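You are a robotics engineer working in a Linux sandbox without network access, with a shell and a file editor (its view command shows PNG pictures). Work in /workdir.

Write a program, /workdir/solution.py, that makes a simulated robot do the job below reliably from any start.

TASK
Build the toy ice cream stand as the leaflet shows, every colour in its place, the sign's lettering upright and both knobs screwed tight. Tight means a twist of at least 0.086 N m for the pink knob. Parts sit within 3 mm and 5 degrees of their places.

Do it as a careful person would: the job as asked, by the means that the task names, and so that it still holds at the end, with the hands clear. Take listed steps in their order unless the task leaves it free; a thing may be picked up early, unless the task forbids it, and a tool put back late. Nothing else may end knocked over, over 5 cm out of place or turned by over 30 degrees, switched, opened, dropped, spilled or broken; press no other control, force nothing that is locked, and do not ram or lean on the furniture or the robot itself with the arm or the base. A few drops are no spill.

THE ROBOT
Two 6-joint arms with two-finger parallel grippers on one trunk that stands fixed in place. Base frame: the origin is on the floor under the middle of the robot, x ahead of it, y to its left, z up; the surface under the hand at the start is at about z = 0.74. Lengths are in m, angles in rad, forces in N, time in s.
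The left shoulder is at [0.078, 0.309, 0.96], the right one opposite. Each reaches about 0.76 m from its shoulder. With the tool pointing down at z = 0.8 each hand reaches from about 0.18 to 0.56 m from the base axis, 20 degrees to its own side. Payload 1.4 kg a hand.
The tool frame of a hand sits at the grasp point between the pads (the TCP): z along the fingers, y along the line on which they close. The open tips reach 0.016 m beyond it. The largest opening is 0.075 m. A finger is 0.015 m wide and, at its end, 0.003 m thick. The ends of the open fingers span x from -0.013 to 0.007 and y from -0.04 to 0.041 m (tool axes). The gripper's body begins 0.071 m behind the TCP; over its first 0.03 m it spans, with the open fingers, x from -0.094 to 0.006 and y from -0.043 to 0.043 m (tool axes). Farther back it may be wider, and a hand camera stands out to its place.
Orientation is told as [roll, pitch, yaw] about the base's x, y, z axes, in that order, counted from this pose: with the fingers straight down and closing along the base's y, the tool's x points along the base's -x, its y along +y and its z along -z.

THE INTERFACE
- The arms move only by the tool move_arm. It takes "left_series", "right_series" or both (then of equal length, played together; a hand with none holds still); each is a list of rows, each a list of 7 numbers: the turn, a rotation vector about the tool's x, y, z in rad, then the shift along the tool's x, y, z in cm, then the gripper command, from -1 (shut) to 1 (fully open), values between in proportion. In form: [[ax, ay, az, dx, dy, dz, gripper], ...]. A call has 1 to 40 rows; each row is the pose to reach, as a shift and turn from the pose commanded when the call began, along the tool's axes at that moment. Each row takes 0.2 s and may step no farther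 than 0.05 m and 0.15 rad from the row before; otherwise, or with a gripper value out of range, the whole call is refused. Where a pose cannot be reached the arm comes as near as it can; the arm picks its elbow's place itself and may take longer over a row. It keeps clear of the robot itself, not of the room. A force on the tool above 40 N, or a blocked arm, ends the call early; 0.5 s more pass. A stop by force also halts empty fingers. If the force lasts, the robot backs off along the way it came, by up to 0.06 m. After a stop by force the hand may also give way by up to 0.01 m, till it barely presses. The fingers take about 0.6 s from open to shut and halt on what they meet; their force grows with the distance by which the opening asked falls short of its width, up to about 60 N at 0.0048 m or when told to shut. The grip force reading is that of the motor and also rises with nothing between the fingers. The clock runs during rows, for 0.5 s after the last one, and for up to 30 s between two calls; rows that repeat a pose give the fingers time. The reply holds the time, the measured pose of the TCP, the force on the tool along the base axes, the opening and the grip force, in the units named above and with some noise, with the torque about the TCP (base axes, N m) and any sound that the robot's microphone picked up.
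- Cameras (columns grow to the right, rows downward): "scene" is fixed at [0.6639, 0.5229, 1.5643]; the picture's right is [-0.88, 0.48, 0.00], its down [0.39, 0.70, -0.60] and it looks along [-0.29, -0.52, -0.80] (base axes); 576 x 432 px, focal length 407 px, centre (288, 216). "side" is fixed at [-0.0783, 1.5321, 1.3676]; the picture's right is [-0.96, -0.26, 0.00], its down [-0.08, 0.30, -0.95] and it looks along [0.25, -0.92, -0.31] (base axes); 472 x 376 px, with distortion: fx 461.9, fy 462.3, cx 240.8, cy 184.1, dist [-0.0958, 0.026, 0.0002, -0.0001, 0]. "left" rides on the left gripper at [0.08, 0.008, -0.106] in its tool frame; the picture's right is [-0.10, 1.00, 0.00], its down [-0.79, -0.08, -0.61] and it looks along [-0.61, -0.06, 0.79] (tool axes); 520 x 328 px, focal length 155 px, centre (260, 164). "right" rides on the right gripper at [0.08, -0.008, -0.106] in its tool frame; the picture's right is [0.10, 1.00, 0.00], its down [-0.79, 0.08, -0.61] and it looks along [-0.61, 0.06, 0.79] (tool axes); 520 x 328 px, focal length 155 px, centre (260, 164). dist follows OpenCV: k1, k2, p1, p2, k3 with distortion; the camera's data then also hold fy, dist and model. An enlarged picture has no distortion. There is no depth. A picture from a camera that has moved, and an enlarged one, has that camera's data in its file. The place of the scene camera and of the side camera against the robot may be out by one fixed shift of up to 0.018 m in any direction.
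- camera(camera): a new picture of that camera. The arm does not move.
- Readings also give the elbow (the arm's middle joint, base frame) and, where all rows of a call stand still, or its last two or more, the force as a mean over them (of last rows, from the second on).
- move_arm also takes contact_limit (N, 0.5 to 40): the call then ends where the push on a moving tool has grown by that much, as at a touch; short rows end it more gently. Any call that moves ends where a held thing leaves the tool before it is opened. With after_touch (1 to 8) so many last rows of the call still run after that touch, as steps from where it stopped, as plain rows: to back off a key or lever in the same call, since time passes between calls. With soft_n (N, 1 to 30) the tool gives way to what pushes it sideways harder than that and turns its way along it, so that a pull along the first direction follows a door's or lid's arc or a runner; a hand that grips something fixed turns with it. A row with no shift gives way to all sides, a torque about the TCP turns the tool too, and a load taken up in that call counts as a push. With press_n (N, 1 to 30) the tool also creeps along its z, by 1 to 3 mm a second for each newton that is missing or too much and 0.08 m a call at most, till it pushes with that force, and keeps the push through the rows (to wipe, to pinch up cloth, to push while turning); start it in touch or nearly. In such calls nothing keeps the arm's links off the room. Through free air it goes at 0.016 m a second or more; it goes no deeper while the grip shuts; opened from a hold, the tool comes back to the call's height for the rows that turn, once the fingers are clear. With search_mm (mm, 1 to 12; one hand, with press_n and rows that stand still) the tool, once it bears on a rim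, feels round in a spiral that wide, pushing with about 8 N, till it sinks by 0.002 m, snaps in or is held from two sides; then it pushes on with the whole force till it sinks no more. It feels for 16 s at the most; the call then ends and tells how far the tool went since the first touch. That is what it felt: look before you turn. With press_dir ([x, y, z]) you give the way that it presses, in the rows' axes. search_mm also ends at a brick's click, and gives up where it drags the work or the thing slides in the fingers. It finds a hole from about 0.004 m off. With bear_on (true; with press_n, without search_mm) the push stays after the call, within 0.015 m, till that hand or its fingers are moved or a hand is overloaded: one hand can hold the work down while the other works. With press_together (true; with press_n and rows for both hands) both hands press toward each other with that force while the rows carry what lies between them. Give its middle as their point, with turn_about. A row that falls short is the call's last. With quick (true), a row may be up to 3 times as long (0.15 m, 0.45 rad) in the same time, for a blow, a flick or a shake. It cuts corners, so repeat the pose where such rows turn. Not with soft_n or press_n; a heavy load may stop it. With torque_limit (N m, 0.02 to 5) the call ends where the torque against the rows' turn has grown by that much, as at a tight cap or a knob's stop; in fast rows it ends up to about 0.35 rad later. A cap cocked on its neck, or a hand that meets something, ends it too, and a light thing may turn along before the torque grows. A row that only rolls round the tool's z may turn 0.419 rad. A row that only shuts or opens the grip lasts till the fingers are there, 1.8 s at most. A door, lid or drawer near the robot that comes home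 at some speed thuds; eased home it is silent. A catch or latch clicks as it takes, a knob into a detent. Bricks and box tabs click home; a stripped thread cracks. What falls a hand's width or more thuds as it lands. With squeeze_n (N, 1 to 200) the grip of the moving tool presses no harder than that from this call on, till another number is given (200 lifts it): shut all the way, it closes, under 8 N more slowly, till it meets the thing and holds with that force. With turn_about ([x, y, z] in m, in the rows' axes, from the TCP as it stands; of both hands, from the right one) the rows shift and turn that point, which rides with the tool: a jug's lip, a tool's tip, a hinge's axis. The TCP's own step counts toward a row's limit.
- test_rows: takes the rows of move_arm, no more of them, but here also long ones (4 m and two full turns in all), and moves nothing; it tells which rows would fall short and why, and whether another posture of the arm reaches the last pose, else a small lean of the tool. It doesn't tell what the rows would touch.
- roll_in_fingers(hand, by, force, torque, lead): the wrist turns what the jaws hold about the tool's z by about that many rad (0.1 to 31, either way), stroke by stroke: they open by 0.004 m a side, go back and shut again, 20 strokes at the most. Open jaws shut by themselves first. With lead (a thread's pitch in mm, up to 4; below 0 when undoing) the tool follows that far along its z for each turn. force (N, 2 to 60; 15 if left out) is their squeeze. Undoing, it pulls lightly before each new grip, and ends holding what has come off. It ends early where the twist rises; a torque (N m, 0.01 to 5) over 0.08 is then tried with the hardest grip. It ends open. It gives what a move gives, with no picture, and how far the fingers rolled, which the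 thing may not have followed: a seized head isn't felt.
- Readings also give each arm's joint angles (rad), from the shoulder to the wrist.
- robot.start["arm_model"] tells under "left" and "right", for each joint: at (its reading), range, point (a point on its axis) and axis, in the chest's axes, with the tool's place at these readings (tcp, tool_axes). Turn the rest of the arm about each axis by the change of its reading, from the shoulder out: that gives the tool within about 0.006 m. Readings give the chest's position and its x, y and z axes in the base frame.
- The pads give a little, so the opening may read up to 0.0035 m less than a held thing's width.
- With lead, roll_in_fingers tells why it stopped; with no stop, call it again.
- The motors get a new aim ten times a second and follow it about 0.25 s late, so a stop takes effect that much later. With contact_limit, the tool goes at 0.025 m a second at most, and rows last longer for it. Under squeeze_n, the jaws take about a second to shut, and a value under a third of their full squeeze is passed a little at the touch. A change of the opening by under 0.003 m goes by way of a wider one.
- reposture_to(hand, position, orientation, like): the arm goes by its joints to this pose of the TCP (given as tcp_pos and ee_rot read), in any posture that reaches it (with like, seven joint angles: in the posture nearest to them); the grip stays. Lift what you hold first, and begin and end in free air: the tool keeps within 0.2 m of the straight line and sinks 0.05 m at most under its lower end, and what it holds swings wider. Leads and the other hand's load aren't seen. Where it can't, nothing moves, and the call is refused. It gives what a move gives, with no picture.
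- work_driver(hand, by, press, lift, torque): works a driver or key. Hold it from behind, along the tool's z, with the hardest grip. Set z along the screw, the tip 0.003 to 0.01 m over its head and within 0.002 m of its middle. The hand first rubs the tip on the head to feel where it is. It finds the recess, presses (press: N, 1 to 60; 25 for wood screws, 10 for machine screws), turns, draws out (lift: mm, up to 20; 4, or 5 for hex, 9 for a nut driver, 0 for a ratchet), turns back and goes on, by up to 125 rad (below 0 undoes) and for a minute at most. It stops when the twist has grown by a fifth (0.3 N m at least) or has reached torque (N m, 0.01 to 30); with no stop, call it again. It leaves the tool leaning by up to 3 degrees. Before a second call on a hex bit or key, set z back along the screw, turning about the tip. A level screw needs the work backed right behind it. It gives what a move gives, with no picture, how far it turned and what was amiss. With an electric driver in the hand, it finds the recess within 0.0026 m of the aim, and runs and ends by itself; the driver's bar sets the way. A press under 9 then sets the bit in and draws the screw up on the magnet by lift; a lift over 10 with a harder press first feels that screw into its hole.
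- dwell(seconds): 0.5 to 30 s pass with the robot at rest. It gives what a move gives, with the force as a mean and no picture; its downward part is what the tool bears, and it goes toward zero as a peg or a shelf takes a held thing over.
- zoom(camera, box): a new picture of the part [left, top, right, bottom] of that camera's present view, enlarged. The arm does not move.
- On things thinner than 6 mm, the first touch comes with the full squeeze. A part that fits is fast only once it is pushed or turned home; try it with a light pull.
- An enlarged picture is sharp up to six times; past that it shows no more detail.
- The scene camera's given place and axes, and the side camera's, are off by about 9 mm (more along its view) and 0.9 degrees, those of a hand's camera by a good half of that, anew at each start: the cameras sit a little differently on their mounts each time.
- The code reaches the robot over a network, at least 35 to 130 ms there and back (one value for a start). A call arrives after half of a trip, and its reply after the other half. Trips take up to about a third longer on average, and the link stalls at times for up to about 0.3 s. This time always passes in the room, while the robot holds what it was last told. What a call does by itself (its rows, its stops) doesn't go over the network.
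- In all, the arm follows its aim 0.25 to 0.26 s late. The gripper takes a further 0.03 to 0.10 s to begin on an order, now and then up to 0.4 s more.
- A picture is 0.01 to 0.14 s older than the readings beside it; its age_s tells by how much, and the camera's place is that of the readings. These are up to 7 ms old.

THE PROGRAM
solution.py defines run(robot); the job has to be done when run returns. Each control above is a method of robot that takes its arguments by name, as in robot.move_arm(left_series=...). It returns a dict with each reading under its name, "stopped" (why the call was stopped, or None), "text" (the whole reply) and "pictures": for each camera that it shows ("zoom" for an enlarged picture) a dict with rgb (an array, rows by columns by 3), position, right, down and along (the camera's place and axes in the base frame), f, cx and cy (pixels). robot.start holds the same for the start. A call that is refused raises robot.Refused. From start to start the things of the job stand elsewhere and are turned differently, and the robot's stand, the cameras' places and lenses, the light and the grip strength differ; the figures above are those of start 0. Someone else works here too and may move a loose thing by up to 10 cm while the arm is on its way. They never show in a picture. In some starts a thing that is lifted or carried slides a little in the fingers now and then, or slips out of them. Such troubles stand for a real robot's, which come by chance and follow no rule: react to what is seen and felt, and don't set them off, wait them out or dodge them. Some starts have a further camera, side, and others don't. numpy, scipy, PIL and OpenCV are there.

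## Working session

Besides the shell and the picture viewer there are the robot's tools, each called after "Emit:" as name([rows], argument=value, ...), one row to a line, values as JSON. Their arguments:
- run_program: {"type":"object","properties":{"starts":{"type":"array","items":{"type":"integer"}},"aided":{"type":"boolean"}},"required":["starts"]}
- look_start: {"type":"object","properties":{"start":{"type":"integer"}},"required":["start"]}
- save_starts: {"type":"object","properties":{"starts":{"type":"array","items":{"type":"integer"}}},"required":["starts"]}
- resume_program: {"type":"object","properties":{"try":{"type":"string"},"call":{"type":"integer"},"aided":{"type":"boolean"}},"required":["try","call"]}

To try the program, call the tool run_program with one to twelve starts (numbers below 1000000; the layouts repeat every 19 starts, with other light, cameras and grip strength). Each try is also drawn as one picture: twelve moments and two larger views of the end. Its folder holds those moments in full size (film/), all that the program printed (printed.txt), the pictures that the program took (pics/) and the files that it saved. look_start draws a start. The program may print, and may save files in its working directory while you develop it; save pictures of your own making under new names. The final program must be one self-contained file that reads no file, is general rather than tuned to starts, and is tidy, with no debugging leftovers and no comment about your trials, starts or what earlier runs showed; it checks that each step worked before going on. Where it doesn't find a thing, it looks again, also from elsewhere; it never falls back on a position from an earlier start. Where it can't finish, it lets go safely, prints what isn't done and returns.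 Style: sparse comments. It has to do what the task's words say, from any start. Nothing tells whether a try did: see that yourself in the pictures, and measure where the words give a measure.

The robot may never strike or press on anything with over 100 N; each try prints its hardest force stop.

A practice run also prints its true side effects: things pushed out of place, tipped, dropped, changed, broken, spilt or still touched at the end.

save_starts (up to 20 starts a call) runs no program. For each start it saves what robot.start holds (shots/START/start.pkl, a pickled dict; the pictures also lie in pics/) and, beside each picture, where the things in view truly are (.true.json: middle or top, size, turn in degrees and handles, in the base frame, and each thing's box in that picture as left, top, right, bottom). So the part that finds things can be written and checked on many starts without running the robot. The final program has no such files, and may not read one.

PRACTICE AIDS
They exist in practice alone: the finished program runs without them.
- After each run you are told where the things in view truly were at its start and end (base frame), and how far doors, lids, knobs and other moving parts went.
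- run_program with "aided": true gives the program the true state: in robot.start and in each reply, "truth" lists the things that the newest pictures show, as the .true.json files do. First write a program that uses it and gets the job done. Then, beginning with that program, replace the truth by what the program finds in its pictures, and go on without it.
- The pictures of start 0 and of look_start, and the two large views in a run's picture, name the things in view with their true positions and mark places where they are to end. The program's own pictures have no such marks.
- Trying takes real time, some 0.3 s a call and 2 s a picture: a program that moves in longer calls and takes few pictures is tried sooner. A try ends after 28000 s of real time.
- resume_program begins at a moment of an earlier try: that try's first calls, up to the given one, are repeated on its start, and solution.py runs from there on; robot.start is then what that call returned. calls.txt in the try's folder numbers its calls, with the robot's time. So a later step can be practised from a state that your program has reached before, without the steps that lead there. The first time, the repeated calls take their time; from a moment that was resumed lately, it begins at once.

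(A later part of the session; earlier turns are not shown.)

```bash
cd /workdir && sed -n 1,300p src/h_work.py
```

```text
# ---------------------------------------------------------------- the work

SQUEEZE = 50
LEANS = (0, 0.15, -0.15, 0.27, -0.27)
PITCH, THREAD, TWIST = 0.0015, 0.009, 0.2


class Seat:
    """A place on or beside the counter: where a part goes, how deep it slides in, and the seats that bear it."""

    def __init__(self, kind, local, depth=0.0, bearers=()):
        self.kind, self.local, self.depth, self.bearers = kind, local, depth, bearers
        self.thing, self.done = None, False

    def pose(self, counter):
        """Right over what bears it, as that truly stands."""
        pose = counter.pose * self.local
        if not self.bearers:
            return pose
        tips = np.array([seat.thing.pose(seat.thing.shape.height * UP) for seat in self.bearers])
        turn = rz(heading(tips[1] - tips[0])) if len(tips) > 1 else pose.R
        return Pose([*tips.mean(0)[:2], pose.p[2]], turn)


def leaflet():
    """The seats in the order of the leaflet's steps. A knob's seat is where its thread begins."""
    def seat(kind, hole, z, depth, *bearers):
        return Seat(kind, Pose(np.r_[hole, z] / 1000), depth / 1000, bearers)

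    seats = [seat("cone", hole, 18, 18) for hole in ROUND_HOLES]
    for z, row in ((74, "pink yellow blue"), (108, "brown green purple"), (142, "swirl cherry toffee")):
        seats += [seat(kind, hole, z, 11, below) for kind, hole, below in zip(row.split(), ROUND_HOLES, seats[-3:])]
    posts = [seat("post", hole, 18, 18) for hole in SQUARE_HOLES]
    sign = seat("sign", np.mean(SQUARE_HOLES, 0), 178, 52, *posts)
    return seats + posts + [sign] + [seat("knob", hole, 227, 3, post) for hole, post in zip(SQUARE_HOLES, posts)]


def leaning(angle):
    """A turn of the sign about its long axis."""
    return ORIGIN.twisted(np.array([0, 0, 0, angle, 0, 0]), 0.026 * UP)


def longest_run(free):
    """The length and the last index of the longest run round a ring."""
    best, length = (0, 0), 0
    for k in range(2 * len(free)):
        length = (length + 1) * free[k % len(free)]
        best = max(best, (length, k))
    return best


class Pick:
    """A way to take a thing. The hand may come in leaning; the thing then turns to it as the fingers shut."""

    def __init__(self, arm, thing, grasps, merit, lean):
        k = np.unravel_index(merit.argmax(), merit.shape)
        self.arm, self.thing, self.grasps, self.lean = arm, thing, grasps, lean
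        self.merit, self.grasp, self.width = merit[k], grasps.poses[k], grasps.width[k[1]]

    @property
    def tool(self):
        return self.thing.pose * self.lean * self.grasp


class Builder(Scene):
    def __init__(self, robot):
        super().__init__(robot)
        self.seats, self.tried, self.foreseen, self.pushes, self.refusal = leaflet(), [], set(), 0, robot.Refused
        self.sign_seat = next(seat for seat in self.seats if seat.kind == "sign")
        self.chores = [self.spread_arms, self.find_counter, self.calibrate_fixed, self.find_trunk, self.survey,
                       self.calibrate_arms]

    def loose(self):
        fixed = [seat.thing for seat in self.seats]
        return [thing for thing in self.things if thing not in fixed and thing.kind in PARTS]

    def forget(self, thing):
        super().forget(thing)
        for seat in self.seats:
            if seat.thing is thing:
                seat.thing, seat.done = None, False

    def near(self, point, radius):
        return [thing for thing in self.things if thing.kind in [*PARTS, "counter"]
                and norm(thing.pose(thing.shape.skin) - point, axis=1).min() < radius]

    # ------------------------------------------------------------ choosing

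    @contextmanager
    def imagining(self, gone=(), up_to=None):
        """Plans as if some things were gone, and as if the stand were built up to a seat."""
        real, ahead = self.things, [seat for seat in self.seats[:self.seats.index(up_to) if up_to else 0] if not seat.thing]
        for seat in ahead:
            seat.thing = Thing(seat.kind, seat.pose(self.counter))
        self.things = [thing for thing in real if thing not in gone] + [seat.thing for seat in ahead]
        yield
        self.things = real
        for seat in ahead:
            seat.thing = None

    def rate_pick(self, arm, grasps, thing, pose, lean=ORIGIN):
        """The merit of each grasp on the thing at a pose; less for those like one that has failed."""
        solids = self.solids(thing) + Thing(thing.kind, pose).solids()
        merit = grasps.rate(arm, solids, pose * lean, grasps.slack, 0.016 * (thing.kind == "post"))
        tools = pose * lean * grasps.poses
        for failed in self.tried:
            if failed.arm is arm:
                apart = norm(tools.R - failed.tool.R, axis=(2, 3)) / 0.5 + norm(tools.p - failed.tool.p, axis=2) / 0.05
                merit -= 1.5 * np.exp(-apart ** 2)
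        return merit

    def rate_place(self, arm, grasps, thing, seat):
        return grasps.rate(arm, self.solids(thing), seat.pose(self.counter), 0.012, seat.depth).max(0) - grasps.cost

    def openings(self, grasps, thing):
        """Each arm and lean with which there is a grasp on a thing, and the merits of the grasps."""
        found = []
        for arm, angle in product(self.arms, LEANS if thing.kind == "sign" else (0,)):
            merit = self.rate_pick(arm, grasps, thing, thing.pose, leaning(angle)) - 4 * abs(angle)
            if np.isfinite(merit).any():
                found.append((arm, thing, merit, leaning(angle)))
        return found

    def ease(self, grasps, thing, gone, up_to=None):
        """The merit of the best grasp on a thing in an imagined scene."""
        with self.imagining(gone, up_to):
            return max((merit.max() for _, _, merit, _ in self.openings(grasps, thing)), default=-np.inf)

    def best_pick(self, grasps, openings, seat):
        picks = [Pick(arm, thing, grasps, merit + self.rate_place(arm, grasps, thing, seat), lean)
                 for arm, thing, merit, lean in openings]
        return max((pick for pick in picks if pick.merit > -np.inf), key=lambda pick: pick.merit, default=None)

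    def spots(self, thing, near, lean=0.0):
        """Free places on the table where a thing may stand or lie, the nearest to a point first."""
        yaws = np.arange(12 if lean else 6 if thing.kind == "sign" else 1) * np.pi / 6
        tipped = mat([0, lean, 0])
        z = TABLE - (thing.shape.vertices @ tipped[2]).min()
        poses = stack([Pose([x, y, z], rz(yaw) @ tipped) for x in np.arange(0.25, 0.56, 0.03)
                       for y in np.arange(-0.36, 0.37, 0.03) for yaw in yaws])
        skins, room = poses(thing.shape.skin), np.full(len(poses.p), 0.06)
        least_room(skins, 0.0, self.solids(thing), repeat(room))
        free = (room > 0.022) & (skins[..., 0].min(1) > 0.21)
        order = np.argsort((norm(poses.p - near, axis=1) - 3 * room)[free])
        chosen = []
        for pose in poses[free][order]:
            if not any(norm(pose.minus(other) * [1, 1, 1, 0, 0, 0.1]) < 0.05 for other in chosen):
                chosen.append(pose)
                yield Seat(thing.kind, self.counter.pose.inv() * pose)

    def relays(self, grasps, thing, openings, seat, lean=0.0):
        """Ways to set a thing on the table from where another grasp brings it to its seat."""
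        onward = [(arm, self.rate_place(arm, grasps, thing, seat)) for arm in self.arms]
        for spot in islice(self.spots(thing, (thing.pose.p + seat.pose(self.counter).p) / 2, lean), 60 * bool(openings)):
            merit = max((self.rate_pick(arm, grasps, thing, spot.pose(self.counter)) + m).max() for arm, m in onward)
            pick = merit > -np.inf and self.best_pick(grasps, openings, spot)
            if pick:
                yield min(merit, pick.merit), pick, spot

    def clearings(self, grasps, thing):
        """Ways to set aside a loose thing that bars every grasp on this one."""
        barring = [other for other in self.near(thing.centre, 0.2) if other in self.loose() and other is not thing]
        if self.ease(grasps, thing, barring) == -np.inf:
            return
        for other in list(barring):
            if self.ease(grasps, thing, set(barring) - {other}) > -np.inf:
                barring.remove(other)
        self.foreseen -= set(barring)
        for other in barring:
            grips = Grasps(other.kind)
            openings = self.openings(grips, other)
            for spot in islice(self.spots(other, self.counter.pose.p * [0.8, 0, 1] + other.pose.p * [0, 1, 0]), 40):
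                away = norm(spot.pose(self.counter).p - thing.pose.p) > 0.22
                pick = away and self.best_pick(grips, openings, spot)
                if pick:
                    yield pick.merit, pick, spot

    def detours(self, grasps, openings, seat):
        """The searches for roundabout ways to a seat: to stand a thing elsewhere, to lay it otherwise, to make room."""
        for thing in openings:
            yield self.relays(grasps, thing, openings[thing], seat)
        for thing in openings:
            if thing.fallen:
                yield self.relays(grasps, thing, openings[thing], seat, min(thing.pose.lean, 1.65))
            if not any(openings.values()):
                yield self.clearings(grasps, thing)

    def rescue(self):
        """The pick and the spot that save a loose thing from being shut in by the growing stand, if there is need."""
        for seat in self.undone():
            for thing in self.loose():
                if thing.kind == seat.kind and thing not in self.foreseen:
                    grasps, ways = Grasps(thing.kind), []
                    later = self.ease(grasps, thing, self.loose(), seat)
                    if later < 1 and later < self.ease(grasps, thing, self.loose()) - 0.5:
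                        openings = self.openings(grasps, thing)
                        say("shut in", thing.kind, thing.pose.p, later, len(openings))  #dbg
                        if not openings:
                            continue
                        with self.imagining(up_to=seat):
                            ways = list(islice(self.relays(grasps, thing, openings, seat), 5))
                    self.foreseen.add(thing)
                    if ways:
                        return max(ways, key=lambda way: way[0])[1:]
        return None

    def cramped(self, thing):
        """Whether this is the sign, close to the trunk, and has not yet been pushed too often."""
        nearest = thing.pose(thing.shape.vertices)[:, 0].min()
        return thing.kind == "sign" and thing.pose.lean < 0.1 and nearest < 0.2 and self.pushes < 5

    def choose(self, seat):
        """The best pick toward filling a seat, and where to set that thing."""
        things = [thing for thing in self.loose() if thing.kind == seat.kind]
        grasps = Grasps(seat.kind, any(thing.fallen for thing in things))
        if not things:
            raise Trouble(f"the {seat.kind} was not found")
        openings = {thing: self.openings(grasps, thing) for thing in things}
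        pick = self.best_pick(grasps, sum(openings.values(), []), seat)
        if self.cramped(things[0]) and not (pick and pick.merit > 2):
            self.ease_out(things[0])
            return self.choose(seat)
        ways = [(pick.merit + 0.7, pick, seat)] if pick else []
        for detour in self.detours(grasps, openings, seat):
            if not any(merit > 1.5 for merit, _, _ in ways):
                ways += islice(detour, 5)
        if not ways:
            raise Trouble(f"no way to bring the {seat.kind}")
        return max(ways, key=lambda way: way[0])[1:]

    # ------------------------------------------------------------ taking and putting

    def approach(self, arm, thing, grasp, out):
        """Brings the tool from a direction to a pose on a thing, which it measures twice on the way."""
        self.make_way(arm)
        self.travel(arm, (thing.pose * grasp).shifted(0.05 * out))
        for gap in (0.022, 0.0):
            spot = arm.pose.p - 0.03 * out
            around = self.near(spot - 0.02 * out, 0.08)
            for other in set(around) & set(self.loose()):
                other.unsettle(0.003, 0.02)
            if self.look(arm, cube(spot, 0.04), around, fixed_too=gap > 0).get(thing, 0) < 0.4:
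                self.forget(thing)
                raise Trouble(f"the {thing.kind} is not where it was")
            arm.learn(lasting=False)
            check(thing)  #dbg
            goal = (thing.pose * grasp).shifted(gap * out)
            arm.advance(goal.shifted(0.016 * out), goal)
            if norm(arm.pose.p - goal.p) > 0.008:
                raise Trouble(f"the fingers did not get to the {thing.kind}")

    def hooks(self, sign, inward, outward):
        """Ways to set the shut fingertips behind the back corner at one end of the sign, and to push from there."""
        R = np.array([swing(-UP, unit(a * inward - b * outward - UP)) @ rz(roll) @ DOWNWARD
                      for a in np.arange(3, 11) / 10 for b in np.arange(9) / 10 for roll in np.arange(48) * np.pi / 24])
        facing = unit(np.cross(UP, R[..., 0]))
        facing *= np.sign(facing @ inward)[:, None]
        R, facing = (values[abs(facing @ outward - 0.68) < 0.16] for values in (R, facing))
        corner = sign.pose.p - 0.135 * inward - 0.011 * outward + 0.011 * UP
        tools = Pose(corner - 0.011 * facing - R @ [-0.0025, 0, 0.015], R)
        out, touch, push = -R[..., 2], 0.008 * facing, 0.012 * inward + 0.034 * outward
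        for arm in self.arms:
            whole, rest = Space(arm, self.solids(), 0), Space(arm, self.solids(sign), 0)
            merit = np.minimum(whole.merit(tools, [0 * UP, 0.025 * out, 0.05 * out]), rest.merit(tools, [touch, touch + push]))
            merit[whole.room(tools.shifted(0.6 * touch)) < 0.002] = -np.inf
            k = (merit + 0.2 * self.chance.random(len(merit))).argmax()
            yield merit[k] - 100 * corner[0], arm, tools[k], touch[k], push

    def ease_out(self, sign):
        """Swings an end of the sign away from the trunk."""
        self.pushes += 1
        lengthwise, outward = (sign.pose.R * np.sign(sign.pose.R[0])).T[:2]
        hooks = [hook for inward in (lengthwise, -lengthwise) for hook in self.hooks(sign, inward, outward)]
        say("hooks", [(h[1].side, round(h[0], 2)) for h in hooks])  #dbg
        merit, arm, tool, touch, push = max(hooks, key=lambda hook: hook[0])
        if merit == -np.inf:
            raise Trouble("no way to ease the sign out")
        say("ease out", arm.side, merit, sign.pose.p, sign.pose.yaw, touch)  #dbg
        self.park(arm)
        arm.open_to(0.001)
        self.approach(arm, sign, sign.pose.inv() * tool, -tool.R[:, 2])
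        start = arm.pose
        arm.advance(start.shifted(touch), start.shifted(touch + push), step=0.004)
        arm.nudge(-touch)
        arm.nudge(-0.055 * tool.R[:, 2])
        self.park(arm)
        self.things.remove(sign)
        self.review()

    def take(self, pick):
        arm, thing = pick.arm, pick.thing
        arm.opening, out = min(pick.width + pick.grasps.slack, 0.075), way_out(thing.kind, pick.tool)
        self.approach(arm, thing, pick.lean * pick.grasp, out)
        local = arm.pose.inv() * thing.pose * pick.lean
        say("  at grasp", arm.pose.minus(pick.tool) * 1000)  #dbg
        arm.open_to(0, squeeze_n=SQUEEZE)
        say("  width", arm.width, pick.width)  #dbg
        if abs(arm.width - pick.width + 0.001) > 0.006:
```

```bash
cd /workdir && sed -n 300,600p src/h_work.py
```

```text
        if abs(arm.width - pick.width + 0.001) > 0.006:
            raise Trouble(f"the fingers missed the {thing.kind}")
        local.p[1] -= local(pick.grasp(PAD))[1]
        arm.held, thing.local, thing.parent = thing, local, arm.hand
        self.lift(arm, UP if thing.kind == "post" else out)

    def lift(self, arm, out):
        """Raises the held thing, on a slant if the trunk hangs close over it."""
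        if arm.held.pose(arm.held.shape.vertices)[:, 0].min() < 0.19 and arm.held.kind != "post":
            space = Space(arm, self.obstacles(arm), arm.width, arm.held, 0.0)
            out = max(unit(out + np.outer([0, 0.4, 1, 2.5], [1, 0, 0])),
                      key=lambda way: space.room(stack([arm.pose.shifted(way * d) for d in (0.012, 0.024, 0.035)])).sum())
            say("  slant", out)  #dbg
        arm.nudge(0.035 * out)

    def hover_look(self, arm, seat, slid, wide=False):
        """Measures the held thing, which may have slid by so many millimetres, against its seat."""
        thing, pose = arm.held, seat.pose(self.counter)
        things = [thing] + [other for other in self.near(pose.p, 0.13) if other not in self.loose()]
        local, supports = thing.local, [bearer.thing for bearer in seat.bearers] or [self.counter]
        for slid in (slid, 5, 12):
            thing.local, thing.cov = local, spread(*[0.001 * slid] * 3, *[0.015 * slid] * 3)
            for other in set(things) - {thing, self.counter}:
                other.loosen(0.0004, 0.0003, 0.003, 0.005)
            points = np.vstack([thing.pose(thing.shape.skin), cube(pose.p + seat.depth * UP, 0.025 + 0.002 * slid)])
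            found = self.look(arm, points, things, wide=wide)
            if found[thing] > 0.45:
                if seat.depth and min(found.get(support, 1) for support in supports) < 0.25:
                    arm.set_reading(arm.read)
                    raise Trouble(f"the place of the {thing.kind} is not where it was")
                arm.learn(lasting=found.get(self.counter, 0) > 0.6)
                check(thing)  #dbg
                return
            arm.set_reading(arm.read)
        thing.local = local
        raise Trouble(f"the {thing.kind} does not show in the fingers")

    def rate_turns(self, arm, seat):
        """The ways round in which the held thing fits a seat, and their merits."""
        yaws = Grasps(seat.kind).yaws
        turns = Pose(np.zeros((len(yaws), 3)), rz(yaws))
        tools = seat.pose(self.counter) * turns * arm.held.local.inv()
        space = Space(arm, self.obstacles(arm), arm.width + 0.012)
        return turns, space.merit(tools, [0 * UP, seat.depth * UP, (seat.depth + 0.02) * UP], -0.002, 0.01)

    def press_home(self, arm, seat, over):
        """Whether the held thing has entered its seat and goes down. The sign may bind, and sinks when let go."""
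        def height():
            return arm.held.pose.p[2] - seat.pose(self.counter).p[2]

        if height() > max(seat.depth - 0.006, 0.003):
            return False
        for stage in np.arange(seat.depth - 0.026, 0.005, -0.013):
            arm.advance(over(stage), step=0.004)
            say("  stage", arm.pose.minus(over(0)) * 1000, arm.force)  #dbg
        if seat.depth:
            arm.nudge(-(min(height(), 0.014) + 0.004) * UP, step=0.005)
        return height() < 0.0035 or seat.kind == "sign"

    def place(self, arm, seat):
        """Sets the held thing into a seat, and still holds it."""
        thing, depth, turn = arm.held, seat.depth, None

        def over(height):
            return seat.pose(self.counter).raised(height) * turns[turn] * thing.local.inv()

        for attempt in range(9):
            turns, merit = self.rate_turns(arm, seat)
            if merit.max() == -np.inf:
                raise Trouble(f"no way to set the {thing.kind} as it is held")
            if turn is None or merit[turn] == -np.inf or norm(over(depth + 0.024).minus(arm.pose)[3:]) > 0.08:
                turn = merit.argmax()
                self.travel(arm, over(depth + 0.024))
                self.hover_look(arm, seat, 3, wide=True)
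                continue
            aside = 0.0013 * (attempt > 2) * rz(2.5 * attempt)[0]
            arm.advance(over(depth + 0.018).shifted(aside), over(depth + 0.008).shifted(aside))
            self.hover_look(arm, seat, 1)
            say("  aim", thing.pose.minus(seat.pose(self.counter) * turns[turn]) * 1000)  #dbg
            if norm(over(depth + 0.008).minus(arm.pose) * [1, 1, 0.5, 0.1, 0.1, 0.1]) > 0.007:
                continue
            arm.advance(over(depth + 0.005).shifted(aside), over(max(depth - 0.013, -0.005)).shifted(aside), step=0.004)
            say("  down", thing.pose.minus(seat.pose(self.counter) * turns[turn]) * 1000, arm.force)  #dbg
            check(thing)  #dbg
            if self.on_thread(arm, seat) if seat.kind == "knob" and depth else self.press_home(arm, seat, over):
                say("  home", thing.pose.minus(seat.pose(self.counter) * turns[turn]) * 1000, arm.force)  #dbg
                return
            arm.nudge(0.037 * UP)
        raise Trouble(f"the {thing.kind} does not go in")

    def release(self, arm, seat):
        """Lets go, draws back, and checks that the thing sits in its seat."""
        thing, pose, arm.held = arm.held, seat.pose(self.counter), None
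        left = thing.pose
        turn = pose.R @ rz(np.round((pose.inv() * left).yaw / (np.pi / 2)) * np.pi / 2)
        seated = Pose(pose.p if seat.depth else [*left.p[:2], pose.p[2]], turn)
        thing.put(seated, None, self.counter)
        arm.open_to(arm.width + 0.013)
        arm.nudge(0.045 * way_out(thing.kind, arm.pose), step=0.015)
        around = [other for other in self.near(pose.p, 0.1) if other not in self.loose()]
        for guess, doubt in ((seated, 1), (left, 2), (seated, 4)):
            thing.put(guess, None, self.counter)
            thing.loosen(0.001 * doubt, 0.002 * doubt, 0.01 * doubt, 0.02 * doubt)
            points = np.vstack([thing.pose(thing.shape.skin), cube(pose.p, 0.03)])
            found = self.look(arm, points, [thing] + around)[thing]
            arm.set_reading(arm.read)
            say("  confirm", thing.pose.minus(pose) * 1000)  #dbg
            check(thing)  #dbg
            if found > 0.4:
                break
        else:
            self.forget(thing)
            raise Trouble(f"the {thing.kind} did not stay where it was set")
        if seat.depth and (norm(thing.pose.p - pose.p) > 0.003 or thing.pose.lean > 0.07):
            raise Trouble(f"the {thing.kind} does not sit right")
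        seat.thing = thing

    def fill(self, seat):
        pick, target = self.rescue() or self.choose(seat)
        say("choose", pick.thing.kind, pick.arm.side, "%.1f" % pick.merit, "tilt %.0f" % np.degrees(np.pi - pick.grasp.lean), "grip", pick.grasp(PAD) * 1000, "lean %.2f" % pick.lean.lean, "RELAY" * (target is not seat), target.pose(self.counter).p)  #dbg
        self.tried.append(pick)
        self.take(pick)
        self.place(pick.arm, target)
        self.release(pick.arm, target)
        self.tried.pop()
        seat.done = target is seat and seat.kind != "knob"

    # ------------------------------------------------------------ the knobs

    def knob_gap(self, arm, knob):
        """How far a knob is from the sign's top. The posts have play, so the sign may have gone along."""
        sign = self.sign_seat.thing
        rest = sign.local
        sign.loosen(0.0015, 0.002, 0.015, 0.008)
        knob.loosen(0.002, 0.002, 0.02, 0.02)
        found = self.look(arm, cube(knob.pose.p, 0.035), [knob, sign])
        gap = sign.pose.inv()(knob.pose.p)[2] - sign.shape.height
        sign.local, sign.cov = rest, None
        arm.set_reading(arm.read)
        say("  gap %.1f" % (1000 * gap))  #dbg
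        if found[knob] < 0.3:
            raise Trouble("the knob does not show")
        return gap

    def on_thread(self, arm, seat):
        """Whether the held knob has taken its thread. If so, a light pull lifts the post along."""
        if self.knob_gap(arm, arm.held) < THREAD + 0.0015:
            return True
        arm.nudge(0.015 * UP, step=0.004)
        taken = self.knob_gap(arm, arm.held) < THREAD + 0.003
        arm.nudge(-0.015 * UP, step=0.004)
        return taken

    def choose_stroke(self, seat):
        """The arm, the grasp and the range of yaws that give the longest stroke round a knob."""
        grasps, axis, strokes = Grasps("knob"), Pose(seat.pose(self.counter).p), []
        tools, step = axis * grasps.poses, grasps.yaws[1]
        for arm in self.arms:
            space = Space(arm, self.solids(seat.thing), 0.047)
            everywhere = np.full(tools.p.shape[:2], True)
            merit = space.merit(tools[everywhere], [(-THREAD - 0.001) * UP, 0.006 * UP], 0.001).reshape(everywhere.shape)
            for sort, free in enumerate(np.isfinite(merit).T):
                length, last = longest_run(free)
                span, middle = min(length - 2, 20) * step, (last - (length - 1) / 2) * step
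                strokes.append((span - 0.4 * grasps.cost[sort] + 0.01 * length, span, arm, grasps.poses[0, sort], middle))
        _, span, arm, grasp, middle = max(strokes, key=lambda stroke: stroke[0])
        if span < 0.3:
            raise Trouble("no way to turn the knob")
        say("stroke", arm.side, "tilt %.0f" % np.degrees(np.pi - grasp.lean), grasp(PAD) * 1000, "span %.0f" % np.degrees(span))  #dbg
        return arm, grasp, middle + span / 2, middle - span / 2

    def tighten(self, seat):
        """Turns a knob clockwise, stroke by stroke, till it is down and the twist has stopped two strokes."""
        knob, (arm, grasp, first, last) = seat.thing, self.choose_stroke(seat)
        home, middle = seat.pose(self.counter).p - THREAD * UP, (first + last) / 2
        gap, stops = knob.pose.p[2] - home[2], 0

        def at(yaw, height):
            return Pose(home + height * UP, rz(yaw)) * grasp

        def yaw_now():
            return middle + wrap((arm.pose * grasp.inv()).yaw - middle)

        def arc(yaw, height, step=0.135):
            return [at(a, height) for a in np.linspace(yaw_now(), yaw, int(abs(yaw - yaw_now()) / step) + 2)[1:]]

        def measure():
            knob.put(Pose(home + gap * UP), None, self.counter)
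            return np.clip(self.knob_gap(arm, knob), 0, THREAD + 0.003)

        self.make_way(arm)
        arm.opening = 0.047
        self.travel(arm, at(middle, gap + 0.025))
        self.look(arm, cube(knob.centre, 0.04), [thing for thing in self.near(home, 0.05)], wide=True)
        arm.learn(lasting=False)
        arm.move(at(middle, gap + 0.001), step=0.01)
        for count in range(int(THREAD / PITCH * 2 * np.pi / (first - last) * 1.5) + 6):
            if count % 5 == 0 or stops:
                gap = measure()
            if stops and gap > 0.002:
                stops = 0
            arm.arrive(*arc(first, gap + 0.001), turn=0.145)
            arm.open_to(0, squeeze_n=SQUEEZE)
            if abs(arm.width - 0.029) > 0.004:
                raise Trouble("the fingers missed the knob")
            way = arc(last, gap - 0.003 * (gap > THREAD - 0.001), 0.135 if gap > 0.0012 else 0.07)
            stopped = arm.move(*way, turn=0.145, rest=1, torque_limit=TWIST)
            turned = first - yaw_now()
            say("  turned %.2f" % turned, stopped, "gap %.1f" % (1000 * gap), "w %.4f" % arm.width, (arm.pose * grasp.inv()).minus(Pose(home + gap * UP, rz(yaw_now()))) * 1000, arm.torque)  #dbg
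            gap, stops = max(gap - PITCH * turned / (2 * np.pi), 0), stops + 1 if stopped else 0
            arm.open_to(0.047)
            if stops > 1 and turned < 0.4:
                break
        else:
            raise Trouble("the knob does not get tight")
        arm.arrive(*arc(middle, 0.001), at(middle, 0.03), turn=0.145)
        if measure() > 0.002:
            raise Trouble("the knob is stuck above the sign")
        seat.done = True

    # ------------------------------------------------------------ the whole job

    def set_down(self, arm):
        """Stands the held thing on a free place of the table."""
        for spot in self.spots(arm.held, np.array([0.33, arm.chain.base[1] / 3, TABLE])):
            if self.rate_turns(arm, spot)[1].max() > 1:
                self.place(arm, spot)
                return self.release(arm, spot)
        raise Trouble(f"no place to set the {arm.held.kind} down")

    def clear_hands(self):
        for arm in sorted(self.arms, key=lambda arm: -norm(arm.pose.p - arm.parking.p)):
            if arm.held:
                arm.open_to(0)
                if arm.width < 0.005:
                    self.things.remove(arm.held)
                    arm.held = None
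            if arm.held:
                self.set_down(arm)
            elif arm.opening == 0:
                arm.open_to(arm.width + 0.013)
            self.park(arm)

    def let_go(self):
        """The last resort: lowers what a hand still holds till it rests on something, and leaves it there."""
        for arm in self.arms:
            if arm.held:
                with suppress(Trouble):
                    bottom = arm.held.pose(arm.held.shape.vertices)[:, 2].min()
                    arm.follow([arm.command.raised(TABLE - bottom)], 0.01, contact_limit=8)
                arm.held = None
                with suppress(Trouble):
                    arm.open_to(arm.width + 0.013)
                    arm.nudge(0.06 * UP)
                    self.park(arm)

    def undone(self):
        return [seat for seat in self.seats if not seat.done]

    def tidy_up(self):
        self.clear_hands()
        self.review()

    def next_step(self):
        seat = self.undone()[0]
        if seat.thing:
            self.tighten(seat)
        else:
            self.fill(seat)

    def build(self):
        """Prepares, then fills seat after seat. After a trouble, and at the end, all is checked anew."""
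        troubles = []
        while self.chores or self.undone():
            try:
                if self.chores:
                    self.chores[0]()
                    self.chores.pop(0)
                else:
                    self.next_step()
                    self.chores = [] if self.undone() else [self.tidy_up]
                if not self.chores: robot_debug.mark(self)  #dbg
            except (Trouble, self.refusal) as trouble:
                print("Trouble:", trouble)
                say("TROUBLE", trouble)  #dbg
                troubles.append(str(trouble))
                if len(troubles) > 24 or troubles.count(troubles[-1]) > 7:
                    break
                self.chores = self.chores or [self.tidy_up]
        with suppress(Trouble, self.refusal):
            self.clear_hands()
        self.let_go()
        undone = ", ".join(seat.kind for seat in self.undone())
        print(f"Not done: {undone}." if undone else "The stand is built and both knobs are tight.")
```

```bash
cd /workdir && cat src/e_find.py; cat src/x_dev.py
```

```text
# ---------------------------------------------------------------- finding things

AREA = np.array([[0.14, -0.58], [0.80, 0.58]])


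def agreement(view, thing, solids, slack=0.002):
    """How much of a thing the view should show, and how well its edges and colour are borne out."""
    outline = Outline(view, thing, solids, gap=4.0)
    if len(outline.points) < 8 or outline.share < 0.2:
        return 0.0, 0.0
    scale = np.median(outline.scale)
    blur = 1.0 + (outline.rough + 0.0003) * outline.scale
    shift, edges = outline.slide(*outline.trace(2 * blur + slack * outline.scale), slack * scale, blur)
    depth = np.clip(np.array([0.002, 0.004, 0.007]) * scale, 1.5, None)[:, None]
    within = (outline.pixels + shift)[:, None] - outline.normals[:, None] * depth
    colour = likeness(to_hsv(view.sample(within)), outline.limits[:, None]).mean()
    return outline.share * min(1.0, len(outline.points) / 50), edges * (0.25 + 0.75 * colour)


def belief(views, thing, solids):
    """The weight of the evidence on a thing, and how well it bears the thing out."""
    weight, score = np.array([(0, 0)] + [agreement(view, thing, solids) for view in views]).T
    return weight.sum(), weight @ score / max(weight.sum(), 1e-6)


def clearest(albums, thing):
    """From each album, which is a whole picture and its enlargements, the view that shows a thing best."""
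    points = thing.pose(thing.shape.skin)

    def merit(view):
        return view.inside(view.pixels(points)).mean() ** 3 * view.f

    return [view for view in (max(album, key=merit) for album in albums) if merit(view)]


def stances(kind, fallen=False):
    """The ways in which a thing may rest on the table."""
    shape = SHAPES[kind]
    if kind == "leaflet":
        return [Pose([0, 0, TABLE + 0.006], rz(yaw) @ mat([0, 0.527, 0])) for yaw in np.arange(-4, 5) * 0.08]
    if not fallen:
        step = 0.8 if kind == "post" else 0.1
        yaws = np.arange(0, 2 * np.pi / shape.turns, step) if shape.turns else [0.0]
        return [Pose([0, 0, TABLE + 0.005 * (kind == "post")], rz(yaw)) for yaw in yaws]
    if shape.turns:
        turns = [rz(yaw) @ mat([np.pi / 2, 0, 0]) for yaw in np.arange(0, 2 * np.pi, 0.1)]
    else:
        turns = [rz(yaw) @ mat([0, lean, 0]) for yaw in np.arange(12) * np.pi / 6 for lean in (1.3, 1.6, 2.0, 2.5)]
        turns.append(mat([0, np.pi, 0]))
    return [Pose([0, 0, TABLE - (shape.vertices @ R[2]).min()], R) for R in turns]


def borders(view, free, thing, shifts):
    """How well the colours on both sides of a thing's outline fit it, for each shift of the thing."""
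    outline = Outline(view, thing, gap=2.0, whole=True)
    k = np.linspace(0, len(outline.points) - 1, 56 if thing.shape.rims else 28).astype(int)
    u = view.pixels(outline.points[k] + shifts[:, None])
    step = outline.normals[k] * np.clip(0.005 * outline.scale[k], 1.8, None)[:, None]
    inner, outer = to_hsv(view.sample(u - step)), to_hsv(view.sample(u + step))
    same = likeness(outer, outline.limits[k]) * as_deep(outer, inner) * np.clip(outer[..., 2] / (inner[..., 2] + 0.01) * 4 - 2.6, 0, 1)
    shown = view.lookup(free, u)
    return (likeness(inner, outline.limits[k]) * (1 - same) * shown).sum(1) / (0.7 * shown.sum(1) + 0.3 * len(k))


def unexplained(view, solids):
    """The mask of the pixels that show none of these solids."""
    mask = np.ones(view.size[::-1], np.uint8)
    for piece, pose, _ in solids:
        corners = pose(piece.vertices)
        if piece.colour not in ("paper", None) and (view.scale(corners) < view.f / 0.02).all():
            cv2.fillConvexPoly(mask, cv2.convexHull(np.int32(view.pixels(corners).round())), 0)
    return mask > 0


def sightings(views, kind, poses, solids):
    """The places at which the colours of the views suggest a thing of this kind, the likeliest first."""
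    shape = SHAPES[kind]
    main = shape.pieces[0]
    axis = np.diag(main.half)[main.half.argmax()] * 0.7
    marks = main.centre + np.outer([0, 1, -1] if main.half.max() > 0.05 else [0], axis)
    grid = np.stack(np.meshgrid(*[np.arange(*span, 0.006) for span in AREA.T], [0.0]), -1)
    if kind in ("leaflet", "counter"):
        grid = grid[30:-30:2, 50::2] + [0.15, 0, 0] if kind == "leaflet" else grid[30:-30:2, 10:-10:2]
    grid = grid.reshape(-1, 3)
    patches = np.round(grid[:, :2] / (0.15 + shape.radius)) @ [1, 100]
    total, seen = np.zeros((2, len(poses), len(grid)))
    poses = [pose.shifted(-pose.R @ main.centre * [1, 1, 0]) for pose in poses]
    for view in views:
        like = cv2.blur(np.float32(likeness(to_hsv(view.soft), COLOURS[main.colour])), (3, 3))
        like, free = cv2.dilate(like, np.ones((5, 5))) > 0.5, unexplained(view, solids + view.screens())
        for k, pose in enumerate(poses):
            u = view.pixels(grid[:, None] + pose(marks))
            shown = view.lookup(free, u)
            seen[k] += shown.any(1)
            likely = shown.any(1) & (view.lookup(like, u) >= shown).all(1)
            for patch in np.unique(patches[likely]):
                cells = np.flatnonzero(likely & (patches == patch))
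                middle = grid[cells].mean(0)
                total[k, cells] += borders(view, free, Thing(kind, pose.shifted(middle)), grid[cells] - middle)
    score, chosen = total / (seen + 1), []
    for k, cell in zip(*np.unravel_index(np.argsort(-score, None)[:3000], score.shape)):
        thing = Thing(kind, poses[k].shifted(grid[cell]))
        if score[k, cell] > 0.02 and not any(alike(shape, thing.pose, other) for other in chosen):
            chosen.append(thing.pose)
            if not overlaps(thing, solids):
                yield thing


def alike(shape, a, b):
    """Whether two poses put a shape's two ends at about the same places."""
    ends = shape.centre + np.array([[-1], [1]]) * (np.eye(3)[0] if shape.turns in (1, 2) else UP) * shape.radius / 2
    return norm(a(ends) - b(ends), axis=1).max() < 0.016 + 0.02 * (shape.turns == 1)


def overlaps(thing, solids):
    points = thing.pose(np.vstack([thing.shape.skin, thing.shape.centre]))
    return any(piece.distance(pose.inv()(points)).min() < -0.006 or norm(owner.centre - thing.centre) < 0.025
               for piece, pose, owner in solids if (thing.kind, owner.kind) != ("post", "holder"))


def refit(views, thing, solids):
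    """Fits a thing that rests on the table to the views, and returns how well they bear it out."""
    thing.unsettle(0.01 if thing.shape.radius > 0.12 else 0.004, 0.06)
    fit(views, [thing], lambda: solids, rounds=4)
    weight, score = belief(views, thing, solids)
    return score * weight / (weight + 0.3) * (not overlaps(thing, solids))


def find(albums, kind, solids, fallen=False, doubted=()):
    """The likeliest thing of a kind that the pictures show, and its score."""
    best = (0.0, None)
    for thing in islice(sightings([album[0] for album in albums], kind, stances(kind, fallen), solids), 8 + 6 * fallen):
        score = refit(clearest(albums, thing), thing, solids)
        score *= 0.7 ** sum(other.kind == kind and alike(thing.shape, thing.pose, other.pose) for other in doubted)
        best = max(best, (score, thing), key=lambda found: found[0])
        if best[0] > 0.45:
            break
    return best


import pickle, time, sys, traceback, os
D = np.radians
KIND={'toy ice cream counter':'counter','toy cone':'cone','toy cream swirl':'swirl','toy cherry':'cherry','toy toffee stick':'toffee','green post':'post','ice cream sign':'sign',**{c+' toy scoop':c for c in 'pink yellow blue brown green purple'.split()}}
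class Spy:
    """Logs every call."""
    def __init__(s, robot):
        global robot_debug
        robot_debug = s
        s.r = robot; s.start = robot.start; s.Refused = robot.Refused; s.log = []; s.truth = {}; s.n = 0; s.t = 0; s.views = []; s.scene = None; s.nd = 0; s.spent = {}
        s.take(robot.start); s.f = open('dbg.txt', 'w'); s.t0 = time.time()
    def take(s, r):
        if r.get('truth'): s.last = r['truth']; s.truth_n = s.n
    def __getattr__(s, name):
        if name.startswith('__') or name == 'last': raise AttributeError(name)
        def f(**k):
            t0 = time.time(); r = getattr(s.r, name)(**k); s.n += 1; s.spent[name] = s.spent.get(name, 0) + time.time() - t0
            s.t = r.get('time_s', s.t); s.take(r)
            s.log.append((name, k, {a: b for a, b in r.items() if a != 'pictures'}))
            extra = [l for l in r['text'].split('\n') if not l.startswith(('left_', 'right_', 'chest', 'time_s', 'taken')) and 'joints allow' not in l and 'of its own' not in l and 'as much as was asked' not in l]
            if extra: say('   >>', name, ' | '.join(extra)[:400])
            return r
        return f
    def keep(s, name, pic, scene):
        s.scene = scene; P = camera_pose(pic); cam = [c for c in scene.fixed + [a.camera for a in scene.arms] if c.name == name][0]
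        s.views.append(dict(cam=name, n=s.n, rgb=cv2.imencode('.jpg', pic['rgb'], [1, 97])[1], p=P.p, R=P.R, f=pic['f'], c=np.array([pic['cx'], pic['cy']]) - .5, truth=getattr(s, 'last', None),
            est=(cam.frame.pose.p, cam.frame.pose.R), arms={a.side: (a.pose.p, a.pose.R, a.width) for a in scene.arms}, things=[(t.kind, t.pose.p, t.pose.R) for t in scene.things]))
    def draw(s, views, things, scene):
        ims = []
        for v in views:
            im = np.uint8(v.rgb).copy()
            for t in things:
                for p in Outline(v, t, scene.solids(), gap=8).pixels: cv2.circle(im, tuple(np.int32(p * 16)), 13, (0, 255, 0), -1, 16, 4)
            ims.append(cv2.resize(im, (int(im.shape[1] * 328 / im.shape[0]), 328), interpolation=cv2.INTER_AREA))
        cv2.imwrite('L%04d.jpg' % s.n, np.hstack(ims)[:, :, ::-1])
    def mark(s, b):
        s.nd += 1; stash(b, 'm%02d' % s.nd); s.save()
    def save(s):
        pickle.dump((s.log, s.views), open('log.pkl', 'wb'))
def say(*a):
    s = robot_debug
    np.set_printoptions(precision=3 if a and a[0] in ('travel',) else 1 if any(isinstance(x, np.ndarray) and abs(x).max() > 1.2 for x in a) else 4, suppress=True, linewidth=300, legacy='1.25')
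    print(f'[{s.n} {s.t:.0f}]', *a, file=s.f, flush=True)
def true_things():
    out = []
    for t in getattr(robot_debug, 'last', []):
        if t['name'] in KIND:
            th = Thing(KIND[t['name']], Pose([*t['centre'][:2], t['centre'][2] - SHAPES[KIND[t['name']]].centre[2]], rz(D(t['yaw'])))); th.tilt = t['tilt']; out.append(th)
    return out
def gauge():
    C = [t for t in true_things() if t.kind == 'counter']
    if C: robot_debug.C = C[0]
    return robot_debug.scene.counter.pose * robot_debug.C.pose.inv()
def check(thing):
    if not true_things(): return
    G = gauge(); T = [t for t in true_things() if t.kind == thing.kind]
    if T:
        t = min(T, key=lambda t: norm(G(t.centre) - thing.centre))
        say('    truth-est', thing.kind, (G(t.centre) - thing.centre) * 1000, 'tilt', t.tilt, 'est %.1f' % np.degrees(thing.pose.lean), 'dyaw %.1f' % np.degrees(wrap((G * t.pose).yaw - thing.pose.yaw, np.pi / 2)) if thing.shape.turns else '', 'age', robot_debug.n - robot_debug.truth_n)
def stash(b, name):
    robot = robot_debug; cams = b.fixed + [a.camera for a in b.arms]
    class P(pickle.Pickler):
        def persistent_id(s, o):
            if o is robot: return 'robot'
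            if isinstance(o, type) and o.__name__ in globals() and globals()[o.__name__] is o and o.__module__ == Pose.__module__: return 'cls ' + o.__name__
            if o is robot.Refused: return 'refused'
            if isinstance(o, Shape): return 'shape ' + [k for k, v in SHAPES.items() if v is o][0]
    P(open(name + '.pkl', 'wb'), 2).dump(b); say('STASH', name, 'call', robot.n)
def unstash(path):
    class U(pickle.Unpickler):
        def persistent_load(s, i): return robot_debug if i == 'robot' else robot_debug.Refused if i == 'refused' else globals()[i[4:]] if i[0] == 'c' else SHAPES[i[6:]]
    b = U(open(path, 'rb')).load(); robot_debug.scene = b; return b
def guarded(go):
    def run(robot):
        robot = Spy(robot)
        try: go(robot)
        except Exception: say(traceback.format_exc()); print(traceback.format_exc()[-300:])
        finally: robot.save(); say('real %.0f s' % (time.time() - robot.t0), 'cpu %.0f' % time.process_time(), {k: round(v) for k, v in robot.spent.items()})
    return run
```

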